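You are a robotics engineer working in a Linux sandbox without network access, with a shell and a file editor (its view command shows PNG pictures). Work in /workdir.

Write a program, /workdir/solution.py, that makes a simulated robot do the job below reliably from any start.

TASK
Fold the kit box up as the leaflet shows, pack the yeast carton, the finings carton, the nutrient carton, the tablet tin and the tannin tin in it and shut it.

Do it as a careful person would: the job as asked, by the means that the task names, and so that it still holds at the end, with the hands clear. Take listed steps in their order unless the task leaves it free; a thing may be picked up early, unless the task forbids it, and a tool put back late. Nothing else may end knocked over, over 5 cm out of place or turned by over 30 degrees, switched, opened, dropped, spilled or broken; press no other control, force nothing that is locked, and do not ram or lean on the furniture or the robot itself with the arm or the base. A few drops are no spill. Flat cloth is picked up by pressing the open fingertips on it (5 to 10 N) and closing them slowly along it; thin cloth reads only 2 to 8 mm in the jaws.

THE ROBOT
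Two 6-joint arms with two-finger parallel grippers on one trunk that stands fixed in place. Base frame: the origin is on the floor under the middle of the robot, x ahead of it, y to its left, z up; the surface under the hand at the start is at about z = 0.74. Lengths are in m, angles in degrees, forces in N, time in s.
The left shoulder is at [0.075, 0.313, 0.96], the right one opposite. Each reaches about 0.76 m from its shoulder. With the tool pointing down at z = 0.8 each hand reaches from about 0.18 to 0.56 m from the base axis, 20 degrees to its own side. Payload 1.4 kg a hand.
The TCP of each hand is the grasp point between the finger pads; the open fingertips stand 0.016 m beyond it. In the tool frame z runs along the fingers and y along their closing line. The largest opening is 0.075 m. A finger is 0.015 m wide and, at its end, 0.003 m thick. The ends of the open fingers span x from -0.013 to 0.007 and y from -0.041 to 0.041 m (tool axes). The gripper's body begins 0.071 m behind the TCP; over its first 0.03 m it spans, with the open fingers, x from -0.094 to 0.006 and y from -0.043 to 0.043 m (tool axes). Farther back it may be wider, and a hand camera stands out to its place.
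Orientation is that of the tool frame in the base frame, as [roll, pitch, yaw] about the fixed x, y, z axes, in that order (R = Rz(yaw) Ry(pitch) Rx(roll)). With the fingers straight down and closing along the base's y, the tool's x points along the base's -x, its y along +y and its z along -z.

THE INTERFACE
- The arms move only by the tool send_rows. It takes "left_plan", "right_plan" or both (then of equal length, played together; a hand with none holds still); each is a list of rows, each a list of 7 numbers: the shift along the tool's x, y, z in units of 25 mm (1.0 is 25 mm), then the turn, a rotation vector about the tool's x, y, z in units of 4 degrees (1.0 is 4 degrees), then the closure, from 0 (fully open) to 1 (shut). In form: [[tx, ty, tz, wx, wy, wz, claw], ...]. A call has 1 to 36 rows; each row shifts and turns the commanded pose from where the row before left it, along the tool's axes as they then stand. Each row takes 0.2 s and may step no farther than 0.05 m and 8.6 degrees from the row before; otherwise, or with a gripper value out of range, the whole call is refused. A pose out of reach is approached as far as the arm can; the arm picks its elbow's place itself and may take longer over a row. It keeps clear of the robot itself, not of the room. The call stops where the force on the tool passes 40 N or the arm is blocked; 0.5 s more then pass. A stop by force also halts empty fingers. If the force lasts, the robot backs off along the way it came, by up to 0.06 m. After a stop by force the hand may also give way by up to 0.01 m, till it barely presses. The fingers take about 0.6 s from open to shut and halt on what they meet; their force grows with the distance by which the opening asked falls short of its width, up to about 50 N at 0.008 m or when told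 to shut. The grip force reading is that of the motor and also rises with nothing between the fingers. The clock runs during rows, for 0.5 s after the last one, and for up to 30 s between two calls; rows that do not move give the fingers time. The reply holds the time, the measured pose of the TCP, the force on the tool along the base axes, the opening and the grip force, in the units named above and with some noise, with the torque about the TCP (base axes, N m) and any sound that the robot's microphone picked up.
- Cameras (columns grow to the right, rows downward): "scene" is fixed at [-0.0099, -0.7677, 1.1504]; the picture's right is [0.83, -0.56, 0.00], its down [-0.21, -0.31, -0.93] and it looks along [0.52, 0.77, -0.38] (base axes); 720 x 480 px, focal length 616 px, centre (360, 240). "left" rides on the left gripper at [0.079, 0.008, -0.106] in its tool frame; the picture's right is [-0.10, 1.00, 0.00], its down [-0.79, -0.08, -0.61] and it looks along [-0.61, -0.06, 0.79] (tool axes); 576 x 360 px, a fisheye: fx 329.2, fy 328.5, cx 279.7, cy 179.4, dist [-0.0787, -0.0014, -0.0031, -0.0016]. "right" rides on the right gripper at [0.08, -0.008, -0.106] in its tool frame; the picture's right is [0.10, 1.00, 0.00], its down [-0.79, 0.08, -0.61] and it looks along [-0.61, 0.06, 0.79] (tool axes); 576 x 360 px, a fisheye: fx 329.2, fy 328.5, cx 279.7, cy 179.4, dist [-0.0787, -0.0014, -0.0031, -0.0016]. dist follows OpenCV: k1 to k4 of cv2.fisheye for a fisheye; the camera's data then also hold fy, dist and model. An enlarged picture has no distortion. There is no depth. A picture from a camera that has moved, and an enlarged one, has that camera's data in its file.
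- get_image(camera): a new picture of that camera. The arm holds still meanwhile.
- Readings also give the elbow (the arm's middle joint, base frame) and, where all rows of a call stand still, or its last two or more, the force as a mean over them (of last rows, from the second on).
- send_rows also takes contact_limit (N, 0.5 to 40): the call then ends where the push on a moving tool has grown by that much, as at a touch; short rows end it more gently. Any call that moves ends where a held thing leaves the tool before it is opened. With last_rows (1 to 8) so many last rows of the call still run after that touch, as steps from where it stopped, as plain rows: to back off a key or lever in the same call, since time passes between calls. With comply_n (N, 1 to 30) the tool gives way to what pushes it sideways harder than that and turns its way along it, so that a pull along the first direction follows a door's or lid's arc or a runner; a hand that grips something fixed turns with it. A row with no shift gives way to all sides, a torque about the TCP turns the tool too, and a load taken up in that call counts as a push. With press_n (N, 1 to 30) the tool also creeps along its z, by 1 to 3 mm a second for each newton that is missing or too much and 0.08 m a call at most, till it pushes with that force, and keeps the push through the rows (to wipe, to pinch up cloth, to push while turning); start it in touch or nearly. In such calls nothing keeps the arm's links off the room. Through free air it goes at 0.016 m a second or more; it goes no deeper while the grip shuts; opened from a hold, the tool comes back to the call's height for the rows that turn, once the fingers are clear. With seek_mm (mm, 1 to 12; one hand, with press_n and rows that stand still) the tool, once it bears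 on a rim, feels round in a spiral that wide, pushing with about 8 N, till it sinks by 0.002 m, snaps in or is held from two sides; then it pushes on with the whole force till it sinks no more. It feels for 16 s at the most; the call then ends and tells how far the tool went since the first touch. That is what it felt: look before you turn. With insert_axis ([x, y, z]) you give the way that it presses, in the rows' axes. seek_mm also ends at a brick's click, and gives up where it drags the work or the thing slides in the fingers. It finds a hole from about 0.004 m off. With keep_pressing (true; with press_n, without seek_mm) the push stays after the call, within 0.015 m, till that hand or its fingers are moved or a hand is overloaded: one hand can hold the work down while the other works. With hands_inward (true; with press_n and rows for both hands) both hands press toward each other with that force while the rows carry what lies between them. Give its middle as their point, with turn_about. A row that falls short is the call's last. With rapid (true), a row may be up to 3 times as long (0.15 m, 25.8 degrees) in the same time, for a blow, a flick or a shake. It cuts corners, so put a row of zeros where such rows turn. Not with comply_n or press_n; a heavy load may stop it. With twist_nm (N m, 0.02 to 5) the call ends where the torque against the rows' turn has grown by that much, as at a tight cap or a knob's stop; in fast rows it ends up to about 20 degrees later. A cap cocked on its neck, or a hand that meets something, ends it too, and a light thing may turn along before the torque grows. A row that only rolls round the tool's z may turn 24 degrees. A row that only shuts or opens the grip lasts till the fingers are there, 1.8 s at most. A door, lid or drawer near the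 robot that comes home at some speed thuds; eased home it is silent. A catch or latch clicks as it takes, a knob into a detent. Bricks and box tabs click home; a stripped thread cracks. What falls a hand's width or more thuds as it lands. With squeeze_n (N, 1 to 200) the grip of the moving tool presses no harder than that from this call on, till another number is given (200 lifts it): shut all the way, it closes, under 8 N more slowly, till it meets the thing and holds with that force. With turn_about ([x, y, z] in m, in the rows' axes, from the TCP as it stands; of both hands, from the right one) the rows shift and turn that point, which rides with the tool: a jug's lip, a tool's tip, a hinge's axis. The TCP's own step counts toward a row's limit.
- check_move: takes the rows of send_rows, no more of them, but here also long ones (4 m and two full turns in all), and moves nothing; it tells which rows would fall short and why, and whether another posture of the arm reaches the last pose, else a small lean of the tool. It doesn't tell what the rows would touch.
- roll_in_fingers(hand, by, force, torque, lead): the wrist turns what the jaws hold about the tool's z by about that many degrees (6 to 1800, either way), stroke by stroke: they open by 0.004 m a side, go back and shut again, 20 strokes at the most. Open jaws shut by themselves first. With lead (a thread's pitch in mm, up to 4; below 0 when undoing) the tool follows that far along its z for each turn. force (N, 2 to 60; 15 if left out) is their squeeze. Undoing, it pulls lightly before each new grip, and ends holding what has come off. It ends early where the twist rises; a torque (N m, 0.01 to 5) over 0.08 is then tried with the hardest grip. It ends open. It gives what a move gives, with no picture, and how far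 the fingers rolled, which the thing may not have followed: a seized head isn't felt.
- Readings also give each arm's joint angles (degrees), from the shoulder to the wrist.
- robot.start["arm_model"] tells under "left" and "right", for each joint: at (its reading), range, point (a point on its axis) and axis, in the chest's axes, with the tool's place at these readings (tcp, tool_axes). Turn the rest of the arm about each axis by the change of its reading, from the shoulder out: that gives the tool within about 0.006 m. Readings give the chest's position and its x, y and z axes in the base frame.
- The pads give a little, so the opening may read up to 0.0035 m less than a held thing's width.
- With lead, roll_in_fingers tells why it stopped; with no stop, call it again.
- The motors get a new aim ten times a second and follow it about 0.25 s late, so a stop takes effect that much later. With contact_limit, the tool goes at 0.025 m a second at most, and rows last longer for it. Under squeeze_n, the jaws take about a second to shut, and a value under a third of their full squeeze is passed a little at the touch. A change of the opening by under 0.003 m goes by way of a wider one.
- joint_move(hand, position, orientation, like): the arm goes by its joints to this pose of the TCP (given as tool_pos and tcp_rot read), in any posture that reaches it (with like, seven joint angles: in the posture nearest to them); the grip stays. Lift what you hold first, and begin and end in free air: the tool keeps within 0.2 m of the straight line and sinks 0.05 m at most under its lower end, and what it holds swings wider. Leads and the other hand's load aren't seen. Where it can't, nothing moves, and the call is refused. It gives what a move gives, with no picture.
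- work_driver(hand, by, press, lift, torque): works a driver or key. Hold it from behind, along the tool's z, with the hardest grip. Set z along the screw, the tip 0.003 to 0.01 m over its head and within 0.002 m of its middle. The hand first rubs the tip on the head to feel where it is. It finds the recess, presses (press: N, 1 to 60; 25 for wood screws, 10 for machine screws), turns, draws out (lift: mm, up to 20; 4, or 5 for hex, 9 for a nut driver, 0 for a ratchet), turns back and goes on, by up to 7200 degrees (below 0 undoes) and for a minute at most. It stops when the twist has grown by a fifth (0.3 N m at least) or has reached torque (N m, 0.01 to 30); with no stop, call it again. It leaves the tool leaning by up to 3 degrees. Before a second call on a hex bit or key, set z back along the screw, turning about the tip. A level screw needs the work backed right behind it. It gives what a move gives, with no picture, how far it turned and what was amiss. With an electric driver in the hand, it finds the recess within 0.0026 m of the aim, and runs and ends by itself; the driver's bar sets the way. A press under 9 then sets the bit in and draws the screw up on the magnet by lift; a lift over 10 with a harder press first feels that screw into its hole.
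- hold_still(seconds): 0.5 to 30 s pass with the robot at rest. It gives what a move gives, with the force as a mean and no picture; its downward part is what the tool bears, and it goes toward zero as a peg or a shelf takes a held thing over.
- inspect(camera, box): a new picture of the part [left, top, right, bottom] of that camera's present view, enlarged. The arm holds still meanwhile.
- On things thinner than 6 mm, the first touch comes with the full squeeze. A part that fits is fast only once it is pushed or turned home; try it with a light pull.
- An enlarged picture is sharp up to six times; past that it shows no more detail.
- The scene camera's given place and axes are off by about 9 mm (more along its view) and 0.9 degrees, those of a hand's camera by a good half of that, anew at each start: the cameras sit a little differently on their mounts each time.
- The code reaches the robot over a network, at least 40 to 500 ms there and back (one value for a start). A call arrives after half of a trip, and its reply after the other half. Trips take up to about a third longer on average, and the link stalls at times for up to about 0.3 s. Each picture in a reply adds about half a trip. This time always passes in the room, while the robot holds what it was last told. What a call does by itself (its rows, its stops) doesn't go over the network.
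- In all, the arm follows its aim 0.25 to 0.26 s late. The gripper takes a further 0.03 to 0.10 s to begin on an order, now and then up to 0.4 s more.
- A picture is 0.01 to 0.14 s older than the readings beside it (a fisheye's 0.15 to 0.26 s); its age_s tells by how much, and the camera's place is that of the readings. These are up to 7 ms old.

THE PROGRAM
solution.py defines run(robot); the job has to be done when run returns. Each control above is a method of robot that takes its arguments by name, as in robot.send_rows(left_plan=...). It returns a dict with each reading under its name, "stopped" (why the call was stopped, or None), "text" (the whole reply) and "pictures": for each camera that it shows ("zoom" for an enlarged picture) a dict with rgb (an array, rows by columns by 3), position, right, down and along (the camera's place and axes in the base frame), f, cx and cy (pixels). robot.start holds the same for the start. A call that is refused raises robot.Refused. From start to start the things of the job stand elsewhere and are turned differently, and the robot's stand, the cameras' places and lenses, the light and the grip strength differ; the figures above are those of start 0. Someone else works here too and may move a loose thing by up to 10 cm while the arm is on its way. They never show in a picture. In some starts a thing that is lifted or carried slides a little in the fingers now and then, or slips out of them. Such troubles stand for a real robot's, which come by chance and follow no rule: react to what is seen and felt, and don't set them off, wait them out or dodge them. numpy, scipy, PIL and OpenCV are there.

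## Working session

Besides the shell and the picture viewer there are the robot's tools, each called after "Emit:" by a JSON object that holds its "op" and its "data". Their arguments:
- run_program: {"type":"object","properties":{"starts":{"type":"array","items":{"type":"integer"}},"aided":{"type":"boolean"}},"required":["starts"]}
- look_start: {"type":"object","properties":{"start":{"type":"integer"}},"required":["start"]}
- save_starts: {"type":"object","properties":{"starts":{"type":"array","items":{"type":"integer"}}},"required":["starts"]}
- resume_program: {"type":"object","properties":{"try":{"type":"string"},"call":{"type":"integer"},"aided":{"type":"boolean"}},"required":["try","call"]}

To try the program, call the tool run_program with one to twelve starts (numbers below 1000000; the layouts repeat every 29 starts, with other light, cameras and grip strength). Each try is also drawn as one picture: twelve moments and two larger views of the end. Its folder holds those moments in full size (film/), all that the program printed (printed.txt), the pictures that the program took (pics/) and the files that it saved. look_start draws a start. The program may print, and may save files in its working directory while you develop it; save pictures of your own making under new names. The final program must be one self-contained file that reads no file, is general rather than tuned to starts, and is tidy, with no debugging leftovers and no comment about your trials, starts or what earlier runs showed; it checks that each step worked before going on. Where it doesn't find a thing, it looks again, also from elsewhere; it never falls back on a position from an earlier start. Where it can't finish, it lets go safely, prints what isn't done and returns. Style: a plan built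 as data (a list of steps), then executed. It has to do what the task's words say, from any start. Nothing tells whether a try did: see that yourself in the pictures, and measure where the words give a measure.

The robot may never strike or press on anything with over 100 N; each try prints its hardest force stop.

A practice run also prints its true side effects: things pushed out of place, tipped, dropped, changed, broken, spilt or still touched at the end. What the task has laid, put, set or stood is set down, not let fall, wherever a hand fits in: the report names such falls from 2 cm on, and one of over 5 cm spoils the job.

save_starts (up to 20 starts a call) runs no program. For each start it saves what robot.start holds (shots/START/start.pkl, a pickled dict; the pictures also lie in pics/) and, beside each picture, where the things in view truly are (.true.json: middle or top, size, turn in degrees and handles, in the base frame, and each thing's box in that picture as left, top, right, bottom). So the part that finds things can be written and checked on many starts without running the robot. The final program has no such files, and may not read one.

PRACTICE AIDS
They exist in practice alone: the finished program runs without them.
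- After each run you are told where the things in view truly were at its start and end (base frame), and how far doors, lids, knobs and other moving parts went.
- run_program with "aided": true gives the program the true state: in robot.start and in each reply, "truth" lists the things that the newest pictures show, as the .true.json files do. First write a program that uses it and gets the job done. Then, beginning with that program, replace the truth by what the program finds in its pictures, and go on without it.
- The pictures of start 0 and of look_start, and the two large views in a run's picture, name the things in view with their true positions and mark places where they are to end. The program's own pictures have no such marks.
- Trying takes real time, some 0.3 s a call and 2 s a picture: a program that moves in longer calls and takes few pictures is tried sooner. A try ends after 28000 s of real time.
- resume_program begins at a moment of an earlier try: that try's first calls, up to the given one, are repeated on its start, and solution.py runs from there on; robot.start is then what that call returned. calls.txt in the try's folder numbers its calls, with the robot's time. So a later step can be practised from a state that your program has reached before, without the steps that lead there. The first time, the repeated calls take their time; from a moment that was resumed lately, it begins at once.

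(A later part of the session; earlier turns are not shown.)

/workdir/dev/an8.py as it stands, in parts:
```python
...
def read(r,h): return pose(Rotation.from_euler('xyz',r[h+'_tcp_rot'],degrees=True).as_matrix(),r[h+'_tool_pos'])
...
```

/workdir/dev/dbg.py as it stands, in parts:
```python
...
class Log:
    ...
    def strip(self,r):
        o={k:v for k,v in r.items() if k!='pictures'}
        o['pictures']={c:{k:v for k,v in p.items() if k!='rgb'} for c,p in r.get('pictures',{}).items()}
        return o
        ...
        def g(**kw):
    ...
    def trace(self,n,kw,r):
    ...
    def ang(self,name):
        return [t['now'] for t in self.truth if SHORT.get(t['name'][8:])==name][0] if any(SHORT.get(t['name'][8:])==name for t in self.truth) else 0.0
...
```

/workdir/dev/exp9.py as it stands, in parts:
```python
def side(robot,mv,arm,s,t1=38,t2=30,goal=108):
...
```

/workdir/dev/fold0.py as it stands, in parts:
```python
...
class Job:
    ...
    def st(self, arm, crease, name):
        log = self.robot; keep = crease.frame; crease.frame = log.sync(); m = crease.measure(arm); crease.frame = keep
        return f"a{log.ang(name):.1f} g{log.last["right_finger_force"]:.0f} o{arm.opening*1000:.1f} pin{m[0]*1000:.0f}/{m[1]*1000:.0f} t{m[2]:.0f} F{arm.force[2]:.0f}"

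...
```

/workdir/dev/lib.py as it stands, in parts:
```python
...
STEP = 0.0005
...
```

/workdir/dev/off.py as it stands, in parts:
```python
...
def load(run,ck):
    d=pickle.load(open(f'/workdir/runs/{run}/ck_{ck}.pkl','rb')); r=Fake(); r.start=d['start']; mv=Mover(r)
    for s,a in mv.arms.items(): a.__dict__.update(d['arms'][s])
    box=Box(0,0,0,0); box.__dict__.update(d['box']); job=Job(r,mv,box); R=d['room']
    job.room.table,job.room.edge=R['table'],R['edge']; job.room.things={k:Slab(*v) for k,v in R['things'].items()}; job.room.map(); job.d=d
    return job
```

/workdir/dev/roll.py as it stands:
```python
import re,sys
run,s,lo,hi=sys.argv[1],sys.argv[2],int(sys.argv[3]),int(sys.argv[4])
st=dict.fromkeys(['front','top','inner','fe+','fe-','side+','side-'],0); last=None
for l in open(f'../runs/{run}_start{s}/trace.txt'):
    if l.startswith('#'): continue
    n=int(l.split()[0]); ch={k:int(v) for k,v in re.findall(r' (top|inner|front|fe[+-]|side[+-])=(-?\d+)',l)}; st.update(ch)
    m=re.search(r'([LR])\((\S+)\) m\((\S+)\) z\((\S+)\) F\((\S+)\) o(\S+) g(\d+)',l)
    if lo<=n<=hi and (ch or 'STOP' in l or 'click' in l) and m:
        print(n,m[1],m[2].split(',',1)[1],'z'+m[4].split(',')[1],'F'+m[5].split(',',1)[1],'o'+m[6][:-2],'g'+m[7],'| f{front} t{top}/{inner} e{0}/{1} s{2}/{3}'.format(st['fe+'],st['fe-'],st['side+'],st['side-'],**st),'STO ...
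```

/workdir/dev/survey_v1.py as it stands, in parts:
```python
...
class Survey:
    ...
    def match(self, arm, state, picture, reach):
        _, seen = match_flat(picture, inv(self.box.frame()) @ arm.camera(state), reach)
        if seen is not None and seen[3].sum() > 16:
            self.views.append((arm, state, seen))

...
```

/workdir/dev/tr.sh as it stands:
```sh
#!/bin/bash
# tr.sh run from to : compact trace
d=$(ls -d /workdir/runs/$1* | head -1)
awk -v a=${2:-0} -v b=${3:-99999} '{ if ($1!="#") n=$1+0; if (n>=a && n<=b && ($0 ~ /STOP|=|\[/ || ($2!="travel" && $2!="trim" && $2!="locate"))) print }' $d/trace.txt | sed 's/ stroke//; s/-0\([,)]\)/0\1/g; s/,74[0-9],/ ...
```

```bash
cd /workdir/dev; python3 roll.py 082 27 518 640 | cut -c1-80 | awk 'NR<62'; echo; python3 roll.py 082 11 555 625 | cut -c1-80 | tail -16;  python3 roll.py 082 2 520 585 | cut -c1-80 | tail -14
```

```text
521 R -91,40 z45 F-3,-3 o66 g1 | f34 t32/16 e75/67 s79/74  
522 R -85,48 z45 F-3,-4 o66 g2 | f45 t32/16 e75/69 s79/71  
523 R -80,54 z48 F-1,-3 o66 g3 | f53 t32/16 e78/74 s79/71  
524 R -75,59 z53 F-2,-1 o66 g2 | f66 t32/16 e82/80 s79/71  
525 R -68,64 z57 F-5,-1 o66 g2 | f83 t32/16 e88/89 s79/71  
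526 R -77,63 z58 F-5,6 o58 g22 | f72 t35/24 e84/83 s79/71  
527 R -83,36 z-1 F-1,-1 o59 g0 | f54 t35/17 e76/74 s79/71  
528 R -82,74 z-1 F-0,-1 o59 g0 | f48 t35/17 e75/71 s79/71  
529 L 55,67 z-17 F0,-2 o0 g17 | f46 t35/17 e75/71 s79/71  
530 L 645,182 z0 F1,0 o0 g18 | f46 t35/17 e75/71 s74/71  
531 R -60,127 z0 F0,0 o74 g0 | f40 t35/17 e75/67 s74/71  
542 R -78,56 z49 F-1,-2 o66 g2 | f61 t35/17 e79/77 s74/70  
543 R -72,62 z55 F-1,-2 o66 g2 | f74 t35/17 e84/83 s74/70  
544 R -71,65 z57 F-4,-2 o66 g1 | f80 t33/17 e86/86 s74/70  
545 R -73,57 z58 F-1,2 o42 g1 | f84 t33/17 e90/92 s74/70  
546 R -72,57 z49 F-3,0 o39 g0 | f87 t38/19 e95/97 s74/72  
547 R -72,54 z38 F-2,3 o36 g1 | f87 t45/23 e97/99 s74/75  
548 R -70,51 z28 F-0,6 o34 g1 | f87 t52/28 e102/103 s74/79  
549 R -71,47 z17 F0,7 o33 g2 | f87 t64/32 e98/97 s74/85  
550 R -73,33 z5 F0,7 o33 g1 | f87 t91/39 e89/89 s74/89  
551 R -72,14 z5 F2,4 o27 g1 | f88 t95/57 e89/89 s74/89  
553 R -74,17 z-3 F-1,-4 o22 g8 | f88 t95/63 e89/89 s74/89  
555 R -72,14 z-3 F-1,-2 o23 g14 | f88 t95/65 e89/89 s74/89  
556 R -72,21 z-3 F1,-2 o27 g2 | f88 t93/57 e89/89 s74/89  
557 R -75,23 z-3 F-1,-3 o20 g20 | f90 t93/67 e89/89 s74/89  
559 R -74,22 z-3 F-1,-2 o19 g20 | f90 t91/67 e89/89 s74/89  
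560 R -74,15 z-3 F1,8 o24 g3 | f89 t96/63 e89/89 s74/89  
561 R -79,15 z-4 F-2,6 o8 g47 | f90 t69/111 e89/89 s74/89  
565 L -36,95 z-31 F2,0 o0 g17 | f90 t69/111 e89/89 s89/89  
571 R -76,19 z-4 F0,0 o14 g9 | f90 t71/102 e89/89 s89/89  
572 R -77,27 z-3 F-1,-1 o10 g7 | f90 t70/109 e89/89 s89/89  
583 R -77,15 z-4 F-1,9 o15 g6 | f90 t72/99 e89/89 s89/89  
585 R -77,1 z-3 F-0,26 o14 g9 | f90 t69/105 e89/89 s89/89  
607 R -89,1 z-1 F-1,7 o59 g0 | f89 t70/94 e89/89 s89/89  
608 R -71,29 z-0 F-1,-1 o59 g0 | f86 t64/76 e89/89 s89/89  
609 L -26,80 z-25 F0,-1 o0 g18 | f82 t58/68 e89/89 s89/89  
611 R -57,79 z1 F1,0 o75 g0 | f52 t52/62 e84/84 s86/86  
625 R -94,26 z48 F-1,3 o66 g0 | f61 t52/62 e94/94 s86/86  
626 R -70,33 z55 F1,0 o66 g1 | f52 t52/62 e84/84 s86/86  
627 R -66,30 z58 F-8,-1 o66 g2 | f57 t50/62 e84/84 s86/86  
630 R -68,26 z58 F-2,3 o57 g22 | f57 t44/68 e84/84 s86/86  
631 R -57,-2 z4 F3,18 o59 g0 | f83 t44/58 e88/88 s86/82  
632 R -75,40 z-1 F-0,-2 o60 g0 | f65 t44/58 e84/84 s86/82  
633 L 29,68 z-20 F-1,-1 o0 g18 | f55 t44/58 e82/82 s86/82  
634 L 630,176 z-0 F1,-0 o0 g18 | f54 t44/58 e82/82 s81/82  
635 R -44,92 z1 F-0,0 o74 g0 | f51 t44/58 e82/82 s81/82  

572 L -72,16 z-2 F1,8 o24 g2 | f88 t98/59 e90/90 s76/89  
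573 L -74,15 z-2 F-1,1 o23 g9 | f88 t98/62 e90/90 s76/89  
576 L -72,17 z-2 F1,-1 o28 g2 | f88 t98/55 e90/90 s76/89  
577 L -75,19 z-3 F-0,-2 o21 g20 | f90 t92/68 e90/90 s76/89  
579 L -75,18 z-3 F-0,-1 o21 g18 | f90 t90/70 e90/90 s76/89  
580 L -75,21 z-3 F1,-2 o23 g3 | f90 t96/61 e90/90 s76/89  
581 L -75,30 z-3 F-3,2 o14 g54 | f90 t75/93 e90/90 s76/89  
582 L -77,29 z-3 F-3,4 o9 g54 | f90 t71/109 e90/90 s76/89 STOP 
595 L -78,28 z-3 F-1,1 o14 g9 | f90 t74/96 e90/90 s76/89  
607 L -76,11 z-3 F0,9 o19 g5 | f90 t78/90 e90/90 s76/89  
608 L -77,10 z-3 F-3,4 o16 g9 | f90 t72/99 e90/90 s76/89  
610 L -77,2 z-3 F-3,5 o15 g6 | f90 t72/102 e90/90 s76/89 STOP 
619 L -75,1 z-3 F2,1 o19 g1 | f90 t74/95 e90/90 s76/89  
620 L -76,2 z-3 F1,1 o16 g9 | f90 t74/99 e90/90 s76/89  
621 L -78,-2 z-3 F-4,29 o16 g14 | f90 t71/101 e91/90 s76/89  
623 R -12,56 z-29 F-0,-0 o0 g0 | f90 t71/101 e91/90 s88/89  
550 L -109,79 z0 F0,-1 o59 g0 | f51 t51/58 e82/80 s80/82  
551 R -57,6 z-36 F3,6 o0 g0 | f51 t51/58 e82/80 s80/82 STOP 
552 R -65,102 z-37 F-0,-0 o0 g0 | f49 t51/58 e79/80 s80/82  
569 L -72,63 z54 F-2,-1 o66 g1 | f75 t45/56 e94/92 s80/82  
570 L -68,67 z57 F-4,1 o66 g2 | f84 t45/56 e97/100 s82/82  
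571 L -72,60 z59 F-2,1 o43 g1 | f87 t46/56 e90/90 s82/82  
572 L -76,48 z47 F-2,-1 o39 g1 | f79 t46/56 e88/88 s82/82  
573 L -78,38 z37 F-2,-0 o37 g4 | f73 t46/67 e88/88 s86/82 STOP 
574 R 25,3 z-19 F0,12 o0 g0 | f70 t46/67 e88/88 s86/82  
577 L -79,39 z33 F0,-0 o38 g1 | f70 t51/67 e88/88 s89/82 STOP 
578 R 24,3 z-20 F-0,12 o0 g0 | f70 t51/69 e88/88 s89/82  
580 L -78,40 z29 F-5,5 o34 g3 | f70 t51/69 e88/88 s89/82 STOP 
584 L -77,40 z19 F1,1 o34 g5 | f76 t44/80 e88/88 s89/82 STOP 
585 R 22,5 z-21 F1,4 o0 g0 | f74 t50/72 e88/88 s89/82 STOP 
```

```bash
cd /workdir/dev; cat > f.sh <<'EOF'
#!/bin/bash
./tr.sh $1_start$2 $3 $4 150 | grep -v "sight\| view\|goal" | sed 's/ play//; s/ m([^)]*)//; s/ box=[^ ]*//; s/STOP.*/STOP/; s/inner=/i/; s/top=/t/; s/front=/f/; s/ o0.[01] g[0-9]*//; s/ back=[-0-9]*//'
EOF
chmod +x f.sh; ./f.sh 082 11 582 612; echo; ./f.sh 082 2 520 540 | tail -16; echo;  ./f.sh 082 27 616 627
```

```text
582 L(-29,-77,29) z(-1,-3) F(1,-3,4) o9.0 g54 t71 i109 STOP
583 R(2,49,7) z(0,-29) F(0,1,9) o0.3 g0
584 R(2,49,7) z(0,-28) F(0,2,19) o0.3 g0
585 L(-27,-79,25) z(-1,-4) F(2,-5,1) o8.6 g54
586 R(2,62,70) z(1,-27) F(0,1,-2) o0.3 g0
# ridge [0.13] -0.17 0.02
587 R(-11,49,77) z(0,-27) F(2,0,0) o0.3 g0
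588 reseat joint_move
589 R(-11,50,78) z(0,-27) F(0,0,0) o0.3 g0
590 reseat joint_move
591 R(-12,51,81) z(0,-27) F(0,-1,0) o0.3 g0
592 reseat joint_move
593 R(-13,50,83) z(-1,-27) F(0,0,1) o0.3 g0
594 reseat joint_move
595 L(-27,-78,28) z(0,-3) F(0,-1,1) o14.0 g9 t74 i96
596 L(-26,-79,27) z(0,-3) F(1,-2,1) o14.0 g9
597 L(-26,-77,26) z(0,-2) F(1,-1,18) o14.3 g10
598 L(-26,-80,23) z(1,-3) F(1,-1,0) o14.2 g10
599 R(-12,50,78) z(0,-27) F(0,0,0) o0.3 g0
600 reseat joint_move
601 R(-12,50,78) z(0,-27) F(-1,0,1) o0.3 g0
602 reseat joint_move
603 R(-13,50,81) z(0,-27) F(-1,1,1) o0.3 g0
604 reseat joint_move
605 R(-14,50,83) z(-1,-27) F(-1,1,0) o0.3 g0
606 reseat joint_move
607 L(-24,-76,11) z(2,-3) F(0,0,9) o19.0 g5 t78 i90
608 L(-24,-77,10) z(2,-3) F(0,-3,4) o16.0 g9 t72 i99
609 L(-24,-76,6) z(2,-3) F(0,0,21) o16.5 g12
610 L(-24,-77,2) z(2,-3) F(2,-3,5) o15.4 g6 i102 STOP
611 R(-13,48,77) z(0,-27) F(1,1,0) o0.3 g0
612 reseat joint_move

525 L(5,-80,48) z(-1,-4) F(0,1,7) o12.6 g9
526 L(5,-79,49) z(-2,-4) F(0,1,23) o12.0 g9
527 L(-3,-76,77) z(-3,-4) F(-2,1,0) i75 STOP
528 R(87,-41,17) z(14,-25) F(1,0,1) t67
529 R(87,-36,12) z(13,-24) F(1,1,1) f53 t54 i62 fe+=85 fe-=85 side-=87
530 R(87,-36,13) z(13,-24) F(1,2,0)
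531 L(16,-83,51) z(0,-5) F(-4,2,1)
532 R(87,-35,10) z(14,-24) F(1,1,-1)
533 R(87,-37,12) z(13,-24) F(0,0,0)
534 R(88,-34,9) z(13,-24) F(1,1,0)
535 R(89,-32,7) z(13,-23) F(1,0,0)
536 R(87,-35,8) z(17,-34) F(2,1,6) be+=65 STOP
537 L(16,-82,52) z(0,-5) F(-1,1,0)
538 R(89,-44,5) z(17,-27) F(0,0,-2)
539 R(87,-36,4) z(16,-28) F(-1,-1,-1) side+=87
540 R(73,-56,57) z(11,-33) F(-1,0,-1) f50 t53 i60 fe+=82 fe-=82 side+=84 side-=84

# fit 0.65 True [front ear+, front ear-]
617 R(-79,-23,92) z(22,1) F(1,2,0) o75.0 g0
# fit 0.66 True [front ear+, front ear-]
# err [1 0 1] {top: -5}
# pair 0.14 0.13 0.15
# hold {kind: (left, 20, 0, -1)} 0.13 [-12.  25.   5.]
619 R(-61,-382,145) z(-1,-1) F(-2,1,-1) o75.0 g0
620 L(-12,20,54) z(0,-22) F(-2,1,0)
621 L(-15,22,17) z(-1,-21) F(1,1,0)
622 L(-16,25,3) z(-1,-20) F(0,2,21)
# push up 0.00 -1
623 R(-1,-124,91) z(-1,46) F(0,0,1) o66.1 g0
624 R(0,-110,37) z(-1,46) F(0,0,0) o66.1 g0
625 R(-2,-94,26) z(-1,48) F(0,-1,3) o66.2 g0 f61 fe-=94 fe+=94
626 R(-1,-70,33) z(-1,55) F(-2,1,0) o66.1 g1 f52 fe-=84 fe+=84
627 R(-3,-66,30) z(-1,58) F(2,-8,-1) o66.2 g2 f57 t50
```

```bash
cd /workdir/dev; awk '$1!="#" && $1>=562 && $1<=624' ../runs/082_start27/trace.txt | grep " R(\|reseat" | sed 's/ play//; s/ z([^)]*)//; s/ box=[^ ]*//' | cut -c1-75 | awk 'NR<12 || NR>34'; ./f.sh 082 2 514 525
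```

```text
562 R(-1,-78,16) m(-1,1,11) F(-1,-3,24) o8.8 g46
563 R(-0,-78,15) m(-0,1,-1) F(0,-2,-1) o8.8 g47
567 reseat joint_move
569 reseat joint_move
571 R(-1,-76,19) m(-0,3,2) F(0,0,0) o14.0 g9 top=71 inner=102
572 R(-1,-77,27) m(-0,3,10) F(-0,-1,-1) o10.3 g7 back=2 top=70 inner=109
573 R(-1,-77,20) m(1,4,15) F(1,-1,5) o10.7 g10
574 R(-1,-78,17) m(1,3,-3) F(-1,-1,3) o10.6 g10
576 reseat joint_move
578 reseat joint_move
580 reseat joint_move
624 R(0,-110,37) m(-2,1,-36) F(0,-0,0) o66.1 g0
514 L(2,-76,37) z(0,-3) F(-1,-1,0) o13.4 g4 f89 t74 i98 fe+=90 fe-=90
515 L(2,-76,38) z(0,-3) F(0,-1,-1) o11.6 g10 t70 i103 side+=88
516 L(2,-76,36) z(-1,-3) F(0,-2,1) o11.7 g10
517 L(2,-75,58) z(-1,-3) F(-2,0,-1) o10.2 g8 i105
518 R(64,-77,104) z(16,-37) F(0,1,-2)
519 R(66,-76,105) z(16,-39) F(0,-1,-2)
520 R(64,-76,107) z(16,-40) F(1,2,0)
521 R(66,-74,105) z(16,-38) F(4,3,1)
522 R(71,-74,90) z(15,-40) F(-1,0,1)
523 R(87,-48,30) z(14,-29) F(0,1,1) i106
524 L(5,-79,48) z(-1,-4) F(-2,1,14) o14.9 g1 f86 t64 i77
525 L(5,-80,48) z(-1,-4) F(0,1,7) o12.6 g9
```

```bash
cd /workdir/dev; awk '$1!="#" && $1>=580 && $1<=624' ../runs/082_start27/trace.txt | grep " R(\|reseat" | sed 's/ play//; s/ z([^)]*)//; s/ box=[^ ]*//; s/ o[0-9].*//' | cut -c1-75 | tr '\n' ';'; echo; awk '$1!="#" && $1>=500 && $1<=525' ../runs/082_start2/trace.txt | sed 's/ play//; s/ z([^)]*)//; s/ o[0-9.]* g[0-9]*//' | cut -c1-95;  python3 - <<'EOF'
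import pickle
it=pickle.load(open('/workdir/runs/082_start27/log.pkl','rb'))
for i in (566,567): print(i,it[i][1] if i==567 else '',it[i][2]['text'][:700])
EOF
```

```text
580 reseat joint_move;582 reseat joint_move;583 R(-2,-77,15) m(-0,3,-2) F(0,-1,9);584 R(-2,-77,15) m(-1,3,-2) F(0,-1,8);585 R(-3,-77,1) m(-2,4,-4) F(2,-0,26);586 R(-3,-77,0) m(-2,5,-0) F(-0,-0,17);588 reseat joint_move;590 reseat joint_move;592 reseat joint_move;594 reseat joint_move;596 reseat joint_move;598 reseat joint_move;600 reseat joint_move;602 reseat joint_move;604 reseat joint_move;606 reseat joint_move;607 R(-3,-89,1) m(-3,-6,0) F(2,-1,7);608 R(-5,-71,29) m(-5,-4,-48) F(-0,-1,-1);611 R(-75,-57,79) m(-5,2,-41) F(2,1,0);613 R(-12,-22,96) m(-9,0,-49) F(-2,-2,-1);615 R(-79,-23,91) m(-4,-0,-34) F(2,1,-0);617 R(-79,-23,92) m(-4,1,-33) F(1,2,-0);619 R(-61,-382,145) m(-9,-1,-36) F(-2,1,-1);623 R(-1,-124,91) m(-3,-2,-37) F(-0,-0,1);624 R(0,-110,37) m(-2,1,-36) F(0,-0,0);
500 L(3,-76,20) m(1,5,-3) F(1,-1,0) front=90 top=94 inner=63
501 L(1,-73,20) m(-0,8,15) F(-1,0,24) box=365,-89,741,159,0
502 L(2,-75,20) m(0,5,-0) F(-0,-0,0)
503 L(2,-74,23) m(0,6,0) F(0,0,-2) inner=54
504 L(2,-76,25) m(1,4,2) F(1,-3,-0) top=77 inner=89
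505 L(2,-74,24) m(0,6,19) F(2,-2,24) top=73 inner=96 fe+=91 fe-=91
506 L(3,-78,27) m(1,1,3) F(2,-3,-4) box=365,-89,743,159,1 top=69 inner=111
507 R(18,40,71) m(1,-0,-1) F(0,0,-0) back=2
508 R(58,-35,91) m(-1,1,-2) F(0,2,0) top=68 inner=112 side-=90
509 R(57,-59,82) m(-1,20,13) F(1,2,1) box=365,-91,744,159,2
510 reseat joint_move
511 R(56,-61,84) m(-1,18,26) F(1,1,1)
512 reseat joint_move
513 R(56,-61,77) m(-2,18,19) F(1,2,1)
514 L(2,-76,37) m(-2,5,20) F(-1,-1,0) front=89 top=74 inner=98 fe+=90 fe-=90
515 L(2,-76,38) m(-1,5,20) F(0,-1,-1) top=70 inner=103 side+=88
516 L(2,-76,36) m(-2,7,31) F(0,-2,1) box=366,-92,742,159,0
517 L(2,-75,58) m(-7,6,22) F(-2,0,-1) box=371,-93,760,159,5 inner=105
518 R(64,-77,104) m(-1,1,36) F(0,1,-2)
519 R(66,-76,105) m(-0,-3,37) F(0,-1,-2) box=373,-93,761,159,6
520 R(64,-76,107) m(0,-3,36) F(1,2,0)
521 R(66,-74,105) m(1,-3,35) F(4,3,1) box=375,-92,760,159,6
522 R(71,-74,90) m(4,-4,32) F(-1,0,1)
523 R(87,-48,30) m(16,24,-28) F(-0,1,1) box=378,-94,765,159,11 inner=106 back=4
524 L(5,-79,48) m(-8,3,31) F(-2,1,14) box=376,-94,743,160,1 front=86 top=64 inner=77 back=-1
525 L(5,-80,48) m(-8,1,32) F(0,1,7)
566  clock: 1339.3
left_tool_pos: [0.3233, -0.1772, 0.8303]
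left_tcp_rot: [175.7, -33.1, -113.3]
left_ft_force: [-3.2, 3.0, 1.2]
left_torque: [-0.02, -0.02, -0.01]
left_opening: 0.0001
left_finger_force: 17.9
left_joint angles: [48.3, 56.0, 0.0, 68.6, 44.4, 58.3, 116.9]
left_elbow: [0.2193, 0.1228, 1.1061]
left hand out of reach, approached as far as the arm can: row 4 (row 4: the arm would meet the other arm; short by 0.009 m and 1.0 degrees)
right_tool_pos: [0.3729, -0.2041, 0.7752]
right_tcp_rot: [-176.6, 0.0, -178.1]
right_ft_force: [1.3, -2.0, 2.0]
right_torque: [0.49, 0.16, 0.02]
right_opening: 0.0087
right_finger_force: 45.4
right_joint angles: [16.8, 36.3, 0.0, 106.1, 38.4, 93.3, 14.9]
ri
567 {'hand': 'left', 'position': [0.3233, -0.1772, 0.8303], 'orientation': [175.7, -33.1, -113.3], 'like': [48.3, 56.0, 0.0, 68.6, 44.4, 58.3, 116.9]} clock: 1340.2
left_tool_pos: [0.3239, -0.1771, 0.8314]
left_tcp_rot: [175.8, -33.2, -113.3]
left_ft_force: [-0.1, 0.2, 0.4]
left_torque: [-0.01, 0.02, 0.05]
left_opening: 0.0001
left_finger_force: 17.8
left_joint angles: [48.2, 55.9, 0.0, 68.6, 44.4, 58.3, 116.9]
left_elbow: [0.2193, 0.1228, 1.1061]
right_tool_pos: [0.373, -0.2038, 0.7754]
right_tcp_rot: [-176.6, 0.0, -178.1]
right_ft_force: [0.6, -1.4, 1.4]
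right_torque: [0.52, 0.2, 0.02]
right_opening: 0.0087
right_finger_force: 44.7
right_joint angles: [16.8, 36.3, 0.0, 106.1, 38.5, 93.3, 14.9]
right_elbow: [0.2309, -0.2478, 1.1752]
chest position: [0.0001, 0.0001, 0.9601]
chest axes: [[1.0, 0.0, 0.0], [0.0, 1.0, 0.0], [0.0, 0.0, 1.0]]
st
```

```bash
cd /workdir/dev; python3 - <<'EOF'
import pickle,numpy as np
for s,rng in ((2,range(509,519)),(27,(584,585,586,607))):
    it=pickle.load(open(f'/workdir/runs/082_start{s}/log.pkl','rb'))
    for i in rng:
        n,kw,r,_=it[i]; print(s,i,n,[(k[0],len(v)) for k,v in kw.items() if 'plan' in k],r['stopped'],[l[:10]+l[50:170] for l in r['text'].split('\n') if 'reach' in l or 'short' in l])
EOF
```

```text
2 509 send_rows [('r', 6)] None ['right handarm can: row 3 (row 3: the arm would meet the other arm; short by 0.004 m and 0.0 degrees)']
2 510 joint_move [] None []
2 511 send_rows [('r', 7)] None ['right handarm can: row 1 (row 1: the arm would meet the other arm; short by 0.029 m and 3.0 degrees)']
2 512 joint_move [] None []
2 513 send_rows [('r', 7)] None ['right handarm can: row 1 (row 1: the arm would meet the other arm; short by 0.017 m and 3.0 degrees)']
2 514 send_rows [('l', 7)] None ['left hand rm can: row 3 (row 3: the arm would meet the other arm; short by 0.01 m and 1.0 degrees)']
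2 515 send_rows [('l', 7)] None []
2 516 send_rows [('l', 8)] None ['left hand rm can: row 2 (row 2: the arm would meet the other arm; short by 0.022 m and 1.0 degrees)']
2 517 send_rows [('l', 4)] None ['left hand rm can: row 2 (row 2: the arm would meet the other arm; short by 0.013 m and 1.0 degrees)']
2 518 send_rows [('r', 6)] None ['right handarm can: row 3 (row 3: the arm would meet the other arm; short by 0.015 m and 3.0 degrees)']
27 584 send_rows [('r', 7)] None []
27 585 send_rows [('r', 7)] None []
27 586 send_rows [('r', 2)] None []
27 607 send_rows [('r', 7)] None []
```

```bash
cd /workdir/dev; grep "^# \(side\|arrange\|err\)" ../runs/082_start24/trace.txt | cut -c3-70 | tr '\n' ';' | cut -c1-1500; echo; ./f.sh 082 24 285 312 | grep -v "^# fit" | cut -c1-100
```

```text
side+ (side+, right, 0.0, 1) 49 [0.15];err [ 0 -1  1] ;side+ (side+, right, 0.0, -1) 49 [0.15];err [ 0 -1  1] ;side+ (side+, right, -0.025, 1) 49 [0.14];err [ 0 -1  0] ;side+ (side+, right, -0.025, -1) 49 [0.14];err [0 0 0] ;side+ (side+, right, 0.025, 1) 49 [0.14];err [ 1 -1  0] ;side+ (side+, right, 0.0, 1) 49 [0.14];err [ 1 -1  0] ;side+ (side+, right, -0.025, 1) 49 [0.13];err [ 0 -1  0] ;side+ (side+, right, 0.0, 1) 49 [0.12];err [ 0 -1  0] ;side+ (side+, right, -0.025, 1) 49 [0.12];err [ 1 -1  0] ;arrange [0.06] [0.14] [ 60. -30.   0.] 0.00;err [1 0 0] ;side+ (side+, right, 0.025, -1) 49 [0.14];err [1 0 0] ;side+ (side+, right, 0.0, -1) 49 [0.14];err [ 0 -1  0] ;side+ (side+, right, -0.025, -1) 49 [0.13];err [1 0 0] ;side+ (side+, right, 0.025, 1) 49 [0.13];err [ 1 -1  0] ;side+ (side+, right, 0.025, 1) 49 [0.12];err [ 0 -1  0] ;side+ (side+, right, 0.0, 1) 49 [0.11];err [ 0 -1  0] {side+: -7};side+ (side+, right, 0.0, 1) 49 [0.11];err [-1  0  1] ;

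285 R(126,24,50) z(0,0) F(-2,1,1) o60.2 g0
286 R(126,24,48) z(0,0) F(0,0,1) o60.2 g0
287 R(129,25,8) z(-3,0) F(-3,1,0) o64.8 g0
288 R(125,23,0) z(-3,0) F(-1,-1,16) o64.5 g0
289 R(124,23,-1) z(-4,0) F(-3,-2,28) o64.4 g0
290 R(120,23,-1) z(-4,0) F(4,-1,18) o56.3 g17
291 R(123,23,0) z(-3,0) F(3,-1,18) o56.0 g16
292 R(123,23,0) z(-3,0) F(4,-2,18) o56.0 g16
293 R(110,26,15) z(46,1) F(0,-2,13) o41.1 g0
294 R(120,23,11) z(26,0) F(-1,0,7) o41.6 g0
295 R(130,25,50) z(1,0) F(-3,-1,1) o65.3 g0
296 R(42,78,105) z(22,-18) F(2,0,0) o74.8 g0
298 R(19,-55,108) z(14,38) F(0,2,0) o74.8 g0
# err [ 0 -1  0] 
# side+ (side+, right, 0.0, 1) 49 [0.11]
300 R(126,-1,49) z(0,0) F(-1,0,0) o60.0 g0
301 R(126,-1,47) z(0,0) F(-2,0,1) o60.0 g0
302 R(127,-1,8) z(-3,0) F(-2,1,1) o64.9 g0
303 R(130,0,8) z(-3,0) F(-2,1,1) o64.9 g0
304 R(125,1,6) z(-3,0) F(-1,-1,1) o64.9 g0
305 R(124,0,0) z(-3,0) F(-3,0,16) o64.8 g0
306 R(123,0,-1) z(-4,0) F(-3,-1,26) o64.7 g0
307 R(124,-2,0) z(-4,0) F(2,1,18) o52.2 g13
308 R(126,-2,0) z(-3,0) F(2,0,18) o49.4 g14
309 R(127,-2,0) z(-3,0) F(2,0,17) o47.2 g16
310 R(113,1,18) z(48,1) F(0,-2,14) o44.6 g19 side+=58
311 R(124,-2,12) z(26,0) F(-1,0,7) o45.1 g0 side+=26
312 R(132,1,51) z(0,0) F(-2,0,0) o68.0 g0
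```

```bash
cd /workdir/dev; cat > fl.py <<'EOF'
import re,glob,sys
for f in sorted(sum((glob.glob(f'../runs/{r}_start*/trace.txt') for r in sys.argv[2:]),[])):
    L=open(f).read().split('\n'); out=[]; ang={}
    for i,l in enumerate(L):
        m=re.match(r'# (%s) \(\S+ (\w+), (\S+), (-?1)\)'%sys.argv[1],l)
        if l[:1]!='#':
            ang.update({k:int(v) for k,v in re.findall(r' (side[+-]|wing[+-]|flap|top|inner)=(-?\d+)',l)})
        if not m: continue
        nm=m[1]; keys=('top','inner') if nm=='top' else (nm,)
        a=dict(ang); rest=sum(a.get(k,0) for k in keys)
        if rest>9: continue
        prev=None; mx=0
        for l2 in L[i+1:]:
            if l2.startswith('# fit'): break
            q=re.search(r'z\((-?\d+),(-?\d+)\) F\(\S+,(-?\d+)\) o(\S+) g(\d+)',l2)
            a.update({k:int(v) for k,v in re.findall(r' (side[+-]|wing[+-]|flap|top|inner)=(-?\d+)',l2)}); mx=max(mx,sum(a.get(k,0) for k in keys))
            if q and ' play ' in l2:
                if max(abs(int(q[1])),abs(int(q[2])))>25 and prev and int(prev[3])>8 and not isinstance(prev,tuple): prev=(prev[4],prev[5],prev[3],q[4])
                elif not isinstance(prev,tuple): prev=q
        p=prev if isinstance(prev,tuple) else None
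        out.append((f"{float(p[0]):.0f}g{p[1]}" if p else '--')+('+' if mx>25 else '.'))
    print(f[8:11],f[17:19].strip('/'),*out)
EOF
python3 fl.py 'side.' 082 075; python3 fl.py top 082;  python3 fl.py 'wing.|flap' 075
```

```text
075 10
075 16
075 20Traceback (most recent call last):
  File "/workdir/dev/fl.py", line 18, in <module>
    if max(abs(int(q[1])),abs(int(q[2])))>25 and prev and int(prev[3])>8 and not isinstance(prev,tuple): prev=(prev[4],prev[5],prev[3],q[4])
                                                          ~~~^^^^^^^^^
ValueError: invalid literal for int() with base 10: '41.1'
Traceback (most recent call last):
  File "/workdir/dev/fl.py", line 18, in <module>
    if max(abs(int(q[1])),abs(int(q[2])))>25 and prev and int(prev[3])>8 and not isinstance(prev,tuple): prev=(prev[4],prev[5],prev[3],q[4])
                                                          ~~~^^^^^^^^^
ValueError: invalid literal for int() with base 10: '48.5'
Traceback (most recent call last):
  File "/workdir/dev/fl.py", line 18, in <module>
    if max(abs(int(q[1])),abs(int(q[2])))>25 and prev and int(prev[3])>8 and not isinstance(prev,tuple): prev=(prev[4],prev[5],prev[3],q[4])
                                                          ~~~^^^^^^^^^
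ValueError: invalid literal for int() with base 10: '32.0'
```

```bash
cd /workdir/dev; sed -i 's/if max(abs(int(q\[1\])),abs(int(q\[2\])))>25 and prev and int(prev\[3\])>8 and not isinstance(prev,tuple):/if max(abs(int(q[1])),abs(int(q[2])))>25 and prev and not isinstance(prev,tuple) and int(prev[3])>8:/' fl.py; python3 fl.py 'side.' 082; python3 fl.py top 082;  python3 fl.py 'wing.|flap' 075 | awk 'NF>2'
```

```text
082 0 48g17. 43g7. 46g15+ 46g20+
082 1 48g17+ 44g7.
082 11 52g16. 52g16+ 56g16. 55g16. 48g15+
082 2 55g16. 48g19.
082 20 64g16. 57g16. 51g16+ 54g16. 49g15+
082 22 56g16. 55g17. 49g15. 49g16+ 52g17. 47g17+
082 24 57g16. 55g16. 53g16. 56g16. 56g16. 55g17. 56g17. 55g16. 56g16. 56g16. 56g16. 57g16. 56g16. 56g16. 47g16+
082 27 50g16. 45g17. 50g16. 49g16+
082 4 49g17+ 45g9.
082 6 53g16. 54g16. 54g16. 54g16. 53g16. 53g16. 51g17. 50g16. 52g16. 51g16. --. 44g15. 46g8. 51g16. 50g16+
082 7 45g18. 51g17. 49g17+ 53g16. 55g16. 46g14+
082 9 50g16. 48g16. 52g17. 48g14+
082 0 55g17. 54g19+
082 1 55g18+ 55g17+
082 11 52g12+ 51g14+
082 2 52g16+ 51g11+
082 20 58g16. 51g10.
082 22 50g4. 54g16. 58g16+
082 24
082 27 56g17. 56g16. 54g14+
082 4 58g17. 52g15. 53g9.
082 6 62g16. 57g16. 58g16. 55g15. 56g16.
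082 7 55g13. 55g15. 51g15.
082 9 57g16. 59g16. 51g10. 56g17. 60g16+
075 21 46g16. 48g16+ 47g16. 45g15+ 43g17+
075 23 47g16. 42g16+ 48g16. 46g16+ 47g17. 42g14+
```

```bash
cd /workdir/dev; python3 - <<'EOF'
import re,glob
for f in sorted(glob.glob('/workdir/runs/082_start*/trace.txt')):
    out=[]; st={'side+':0,'side-':0}; cur=None; mx=0
    for l in open(f):
        if l.startswith('# STEP 1'): break
        m=re.match(r'# (side.) \(',l)
        if m: cur=m[1]; r0=st[cur]; mx=0; stop=''
        if l[0]!='#':
            for k,v in re.findall(r' (side[+-])=(-?\d+)',l): st[k]=int(v); mx=max(mx,int(v)) if k==cur else mx
            if cur and 'STOP' in l and 'left the' not in l and 'held' not in l: stop='!'
        if l.startswith('# err') and cur:
            if r0>45: out.append(f"{cur[-1]}{r0}>{mx}>{st[cur]}{stop}")
            cur=None
    print(f[23:26],*out)
EOF
./f.sh 082 7 246 258 | cut -c1-100
```

```text
0/t +79>132>80! +80>143>83 -79>146>85
1/t +62>138>76 +76>142>83 +83>142>83 -76>131>78! -78>140>81 -81>140>82
11/ +67>141>81 +81>140>83 -82>133>82!
2/t -79>141>83! -83>139>83 +76>140>82 +82>142>83
20/ +72>146>84 -79>146>86
22/ -78>140>82 +77>144>85
24/
27/ +78>133>82! +82>138>82 -73>138>80 -75>143>83
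4/t +72>138>80 +80>139>81 -80>132>80! -80>137>80! -80>135>80!
6/t -78>137>81! -81>138>81! +77>143>84 +84>146>86
7/t +73>144>84 -82>132>82! -82>132>82!
9/t -79>140>82! -82>135>82 +78>146>85
246 R(-125,-24,0) z(3,0) F(3,-1,17) o63.7 g0
247 R(-124,-25,-1) z(3,0) F(3,1,27) o63.4 g0
248 R(-125,-26,1) z(2,0) F(-4,0,15) o43.2 g17 side-=24
249 R(-116,-25,20) z(-50,1) F(7,-1,22) o40.6 g10 side-=77
250 R(-111,-24,26) z(-54,1) F(4,-1,17) o30.9 g15 side-=88
251 R(-103,-24,30) z(-56,1) F(4,-1,17) o19.8 g9 side-=104
252 R(-88,-25,28) z(-57,0) F(-1,0,12) o7.9 g1 fe-=-3 side-=135 be-=-3 STOP
253 R(-84,-24,24) z(-54,0) F(-4,1,9) o2.4 g29 fe-=-14 side-=142 be-=-14 STOP
254 R(-101,-23,27) z(-2,0) F(0,0,11) o2.6 g29 fe-=-1 side-=93 be-=-1
255 R(-93,-25,-2) z(4,1) F(-4,-2,4) o26.1 g0 side-=82 STOP
256 R(-95,-23,82) z(5,0) F(0,0,-1) o26.1 g0
257 R(-3,33,139) z(1,0) F(-3,0,0) o75.1 g0
```

```bash
cd /workdir/dev; ./f.sh 082 27 381 503 | grep -v "^# fit\|locate\| reseat" | awk '/^#/ || / [ti]-?[0-9]+/ || /STOP/' | cut -c1-90 | head -60
```

```text
# err [0 2 0] 
# {box: (397, -147, 742, 20.0, 0), back ear+: 77.4, back ear-: 71.6, side+: 82.0, top: 8.4
# STEP 8 crease the front walls top 56
# arrange [-0.18] [0.07] [-20.   0.   0.] -20.00
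# err [1 0 1] 
# pair 0.08 0.07 0.15
# hold {kind: (left, 45, 20, -1)} 0.08 [ -21.28 -110.1     5.  ]
398 L(-21,-114,8) z(14,-42) F(-2,4,13) STOP
# hold failed [-4.92 -2.07 -3.4 ]
# err [1 0 1] 
# arrange [0.06] [0.06] [0. 0. 0.] 0.00
# pair 0.03 0.05 0.15
# hold {kind: (left, 32, 30, -1)} 0.05 [ -20.39 -112.      5.  ]
# push up 0.04 -1
410 R(42,-169,26) z(-1,45) F(0,-4,2) o40.1 g1 t6
# err [0 2 0] 
# arrange [0.05] [0.05] [0. 0. 0.] 0.00
# pair 0.02 0.05 0.15
# hold {kind: (left, 32, 30, -1)} 0.06 [ -20.39 -112.      5.  ]
# push up 0.04 -1
433 R(43,-170,25) z(-1,45) F(-1,-4,2) o40.3 g0 i4
434 R(42,-168,22) z(1,43) F(1,-9,1) o40.6 g2 t5
435 R(42,-163,37) z(2,42) F(1,-11,2) o40.8 g3 t14 i11
436 R(47,-106,79) z(3,56) F(-1,0,0) o40.0 g0 t12 i6
# err [1 3 0] 
# arrange [0.07] [0.07] [0. 0. 0.] 0.00
# top (top, right, -0.018, -1) 39 [0.07]
457 R(-17,-155,1) z(0,2) F(1,-6,19) o52.2 g16 i8
458 R(-17,-148,17) z(0,-39) F(-1,-5,10) o47.1 g2 t38 i25
459 R(-18,-156,7) z(0,-11) F(1,0,5) o47.7 g4 t20 i14
460 R(-18,-165,49) z(0,0) F(0,0,0) o71.4 g0 t16 i9
# err [0 1 1] 
# arrange [0.07] [0.07] [0. 0. 0.] 0.00
# top (top, right, -0.018, -1) 39 [0.07]
469 R(-18,-154,0) z(0,3) F(2,-2,10) o46.0 g10 i11
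470 R(-17,-150,17) z(0,-39) F(-2,-2,10) o39.1 g4 t35 i38
471 R(-18,-156,6) z(0,-9) F(3,0,6) o38.9 g4 t18 i24
472 R(-15,-163,49) z(0,0) F(-1,0,-2) o63.0 g0 t16 i16
# err [0 1 1] 
# arrange [0.06] [0.06] [0. 0. 0.] 0.00
# top (top, right, -0.018, -1) 39 [0.06]
483 R(-15,-147,0) z(0,3) F(2,-1,13) o41.8 g4 t23 i23
484 R(-14,-138,13) z(0,-38) F(-1,-1,10) o35.3 g0 t58 i37
485 R(-15,-150,5) z(0,-7) F(2,0,3) o35.4 g1 t33 i22
486 R(-13,-157,51) z(0,0) F(1,0,-1) o59.2 g0 t27 i17
# err [0 2 1] 
# top (top, right, -0.018, -1) 39 [0.07]
496 R(-16,-141,1) z(0,4) F(1,-2,10) o30.3 g2 t36 i24
497 R(-15,-135,11) z(0,-38) F(-2,-1,10) o28.2 g0 t69 i35
498 R(-16,-145,3) z(0,-3) F(2,0,5) o28.6 g2 t40 i22
499 R(-18,-155,48) z(-1,0) F(0,0,-2) o52.3 g0 t34 i17
# err [1 2 1] 
# {box: (373, -133, 742, 3.0, 0), back ear+: 77.0, back ear-: 71.2, side+: 81.7, top: 33.5
# STEP 9 roll the front wall over and lock its tabs
# pair 0.14 0.12 0.15
# hold {kind: (left, 20, 30, -1)} 0.13 [-10.39  44.     5.  ]
```

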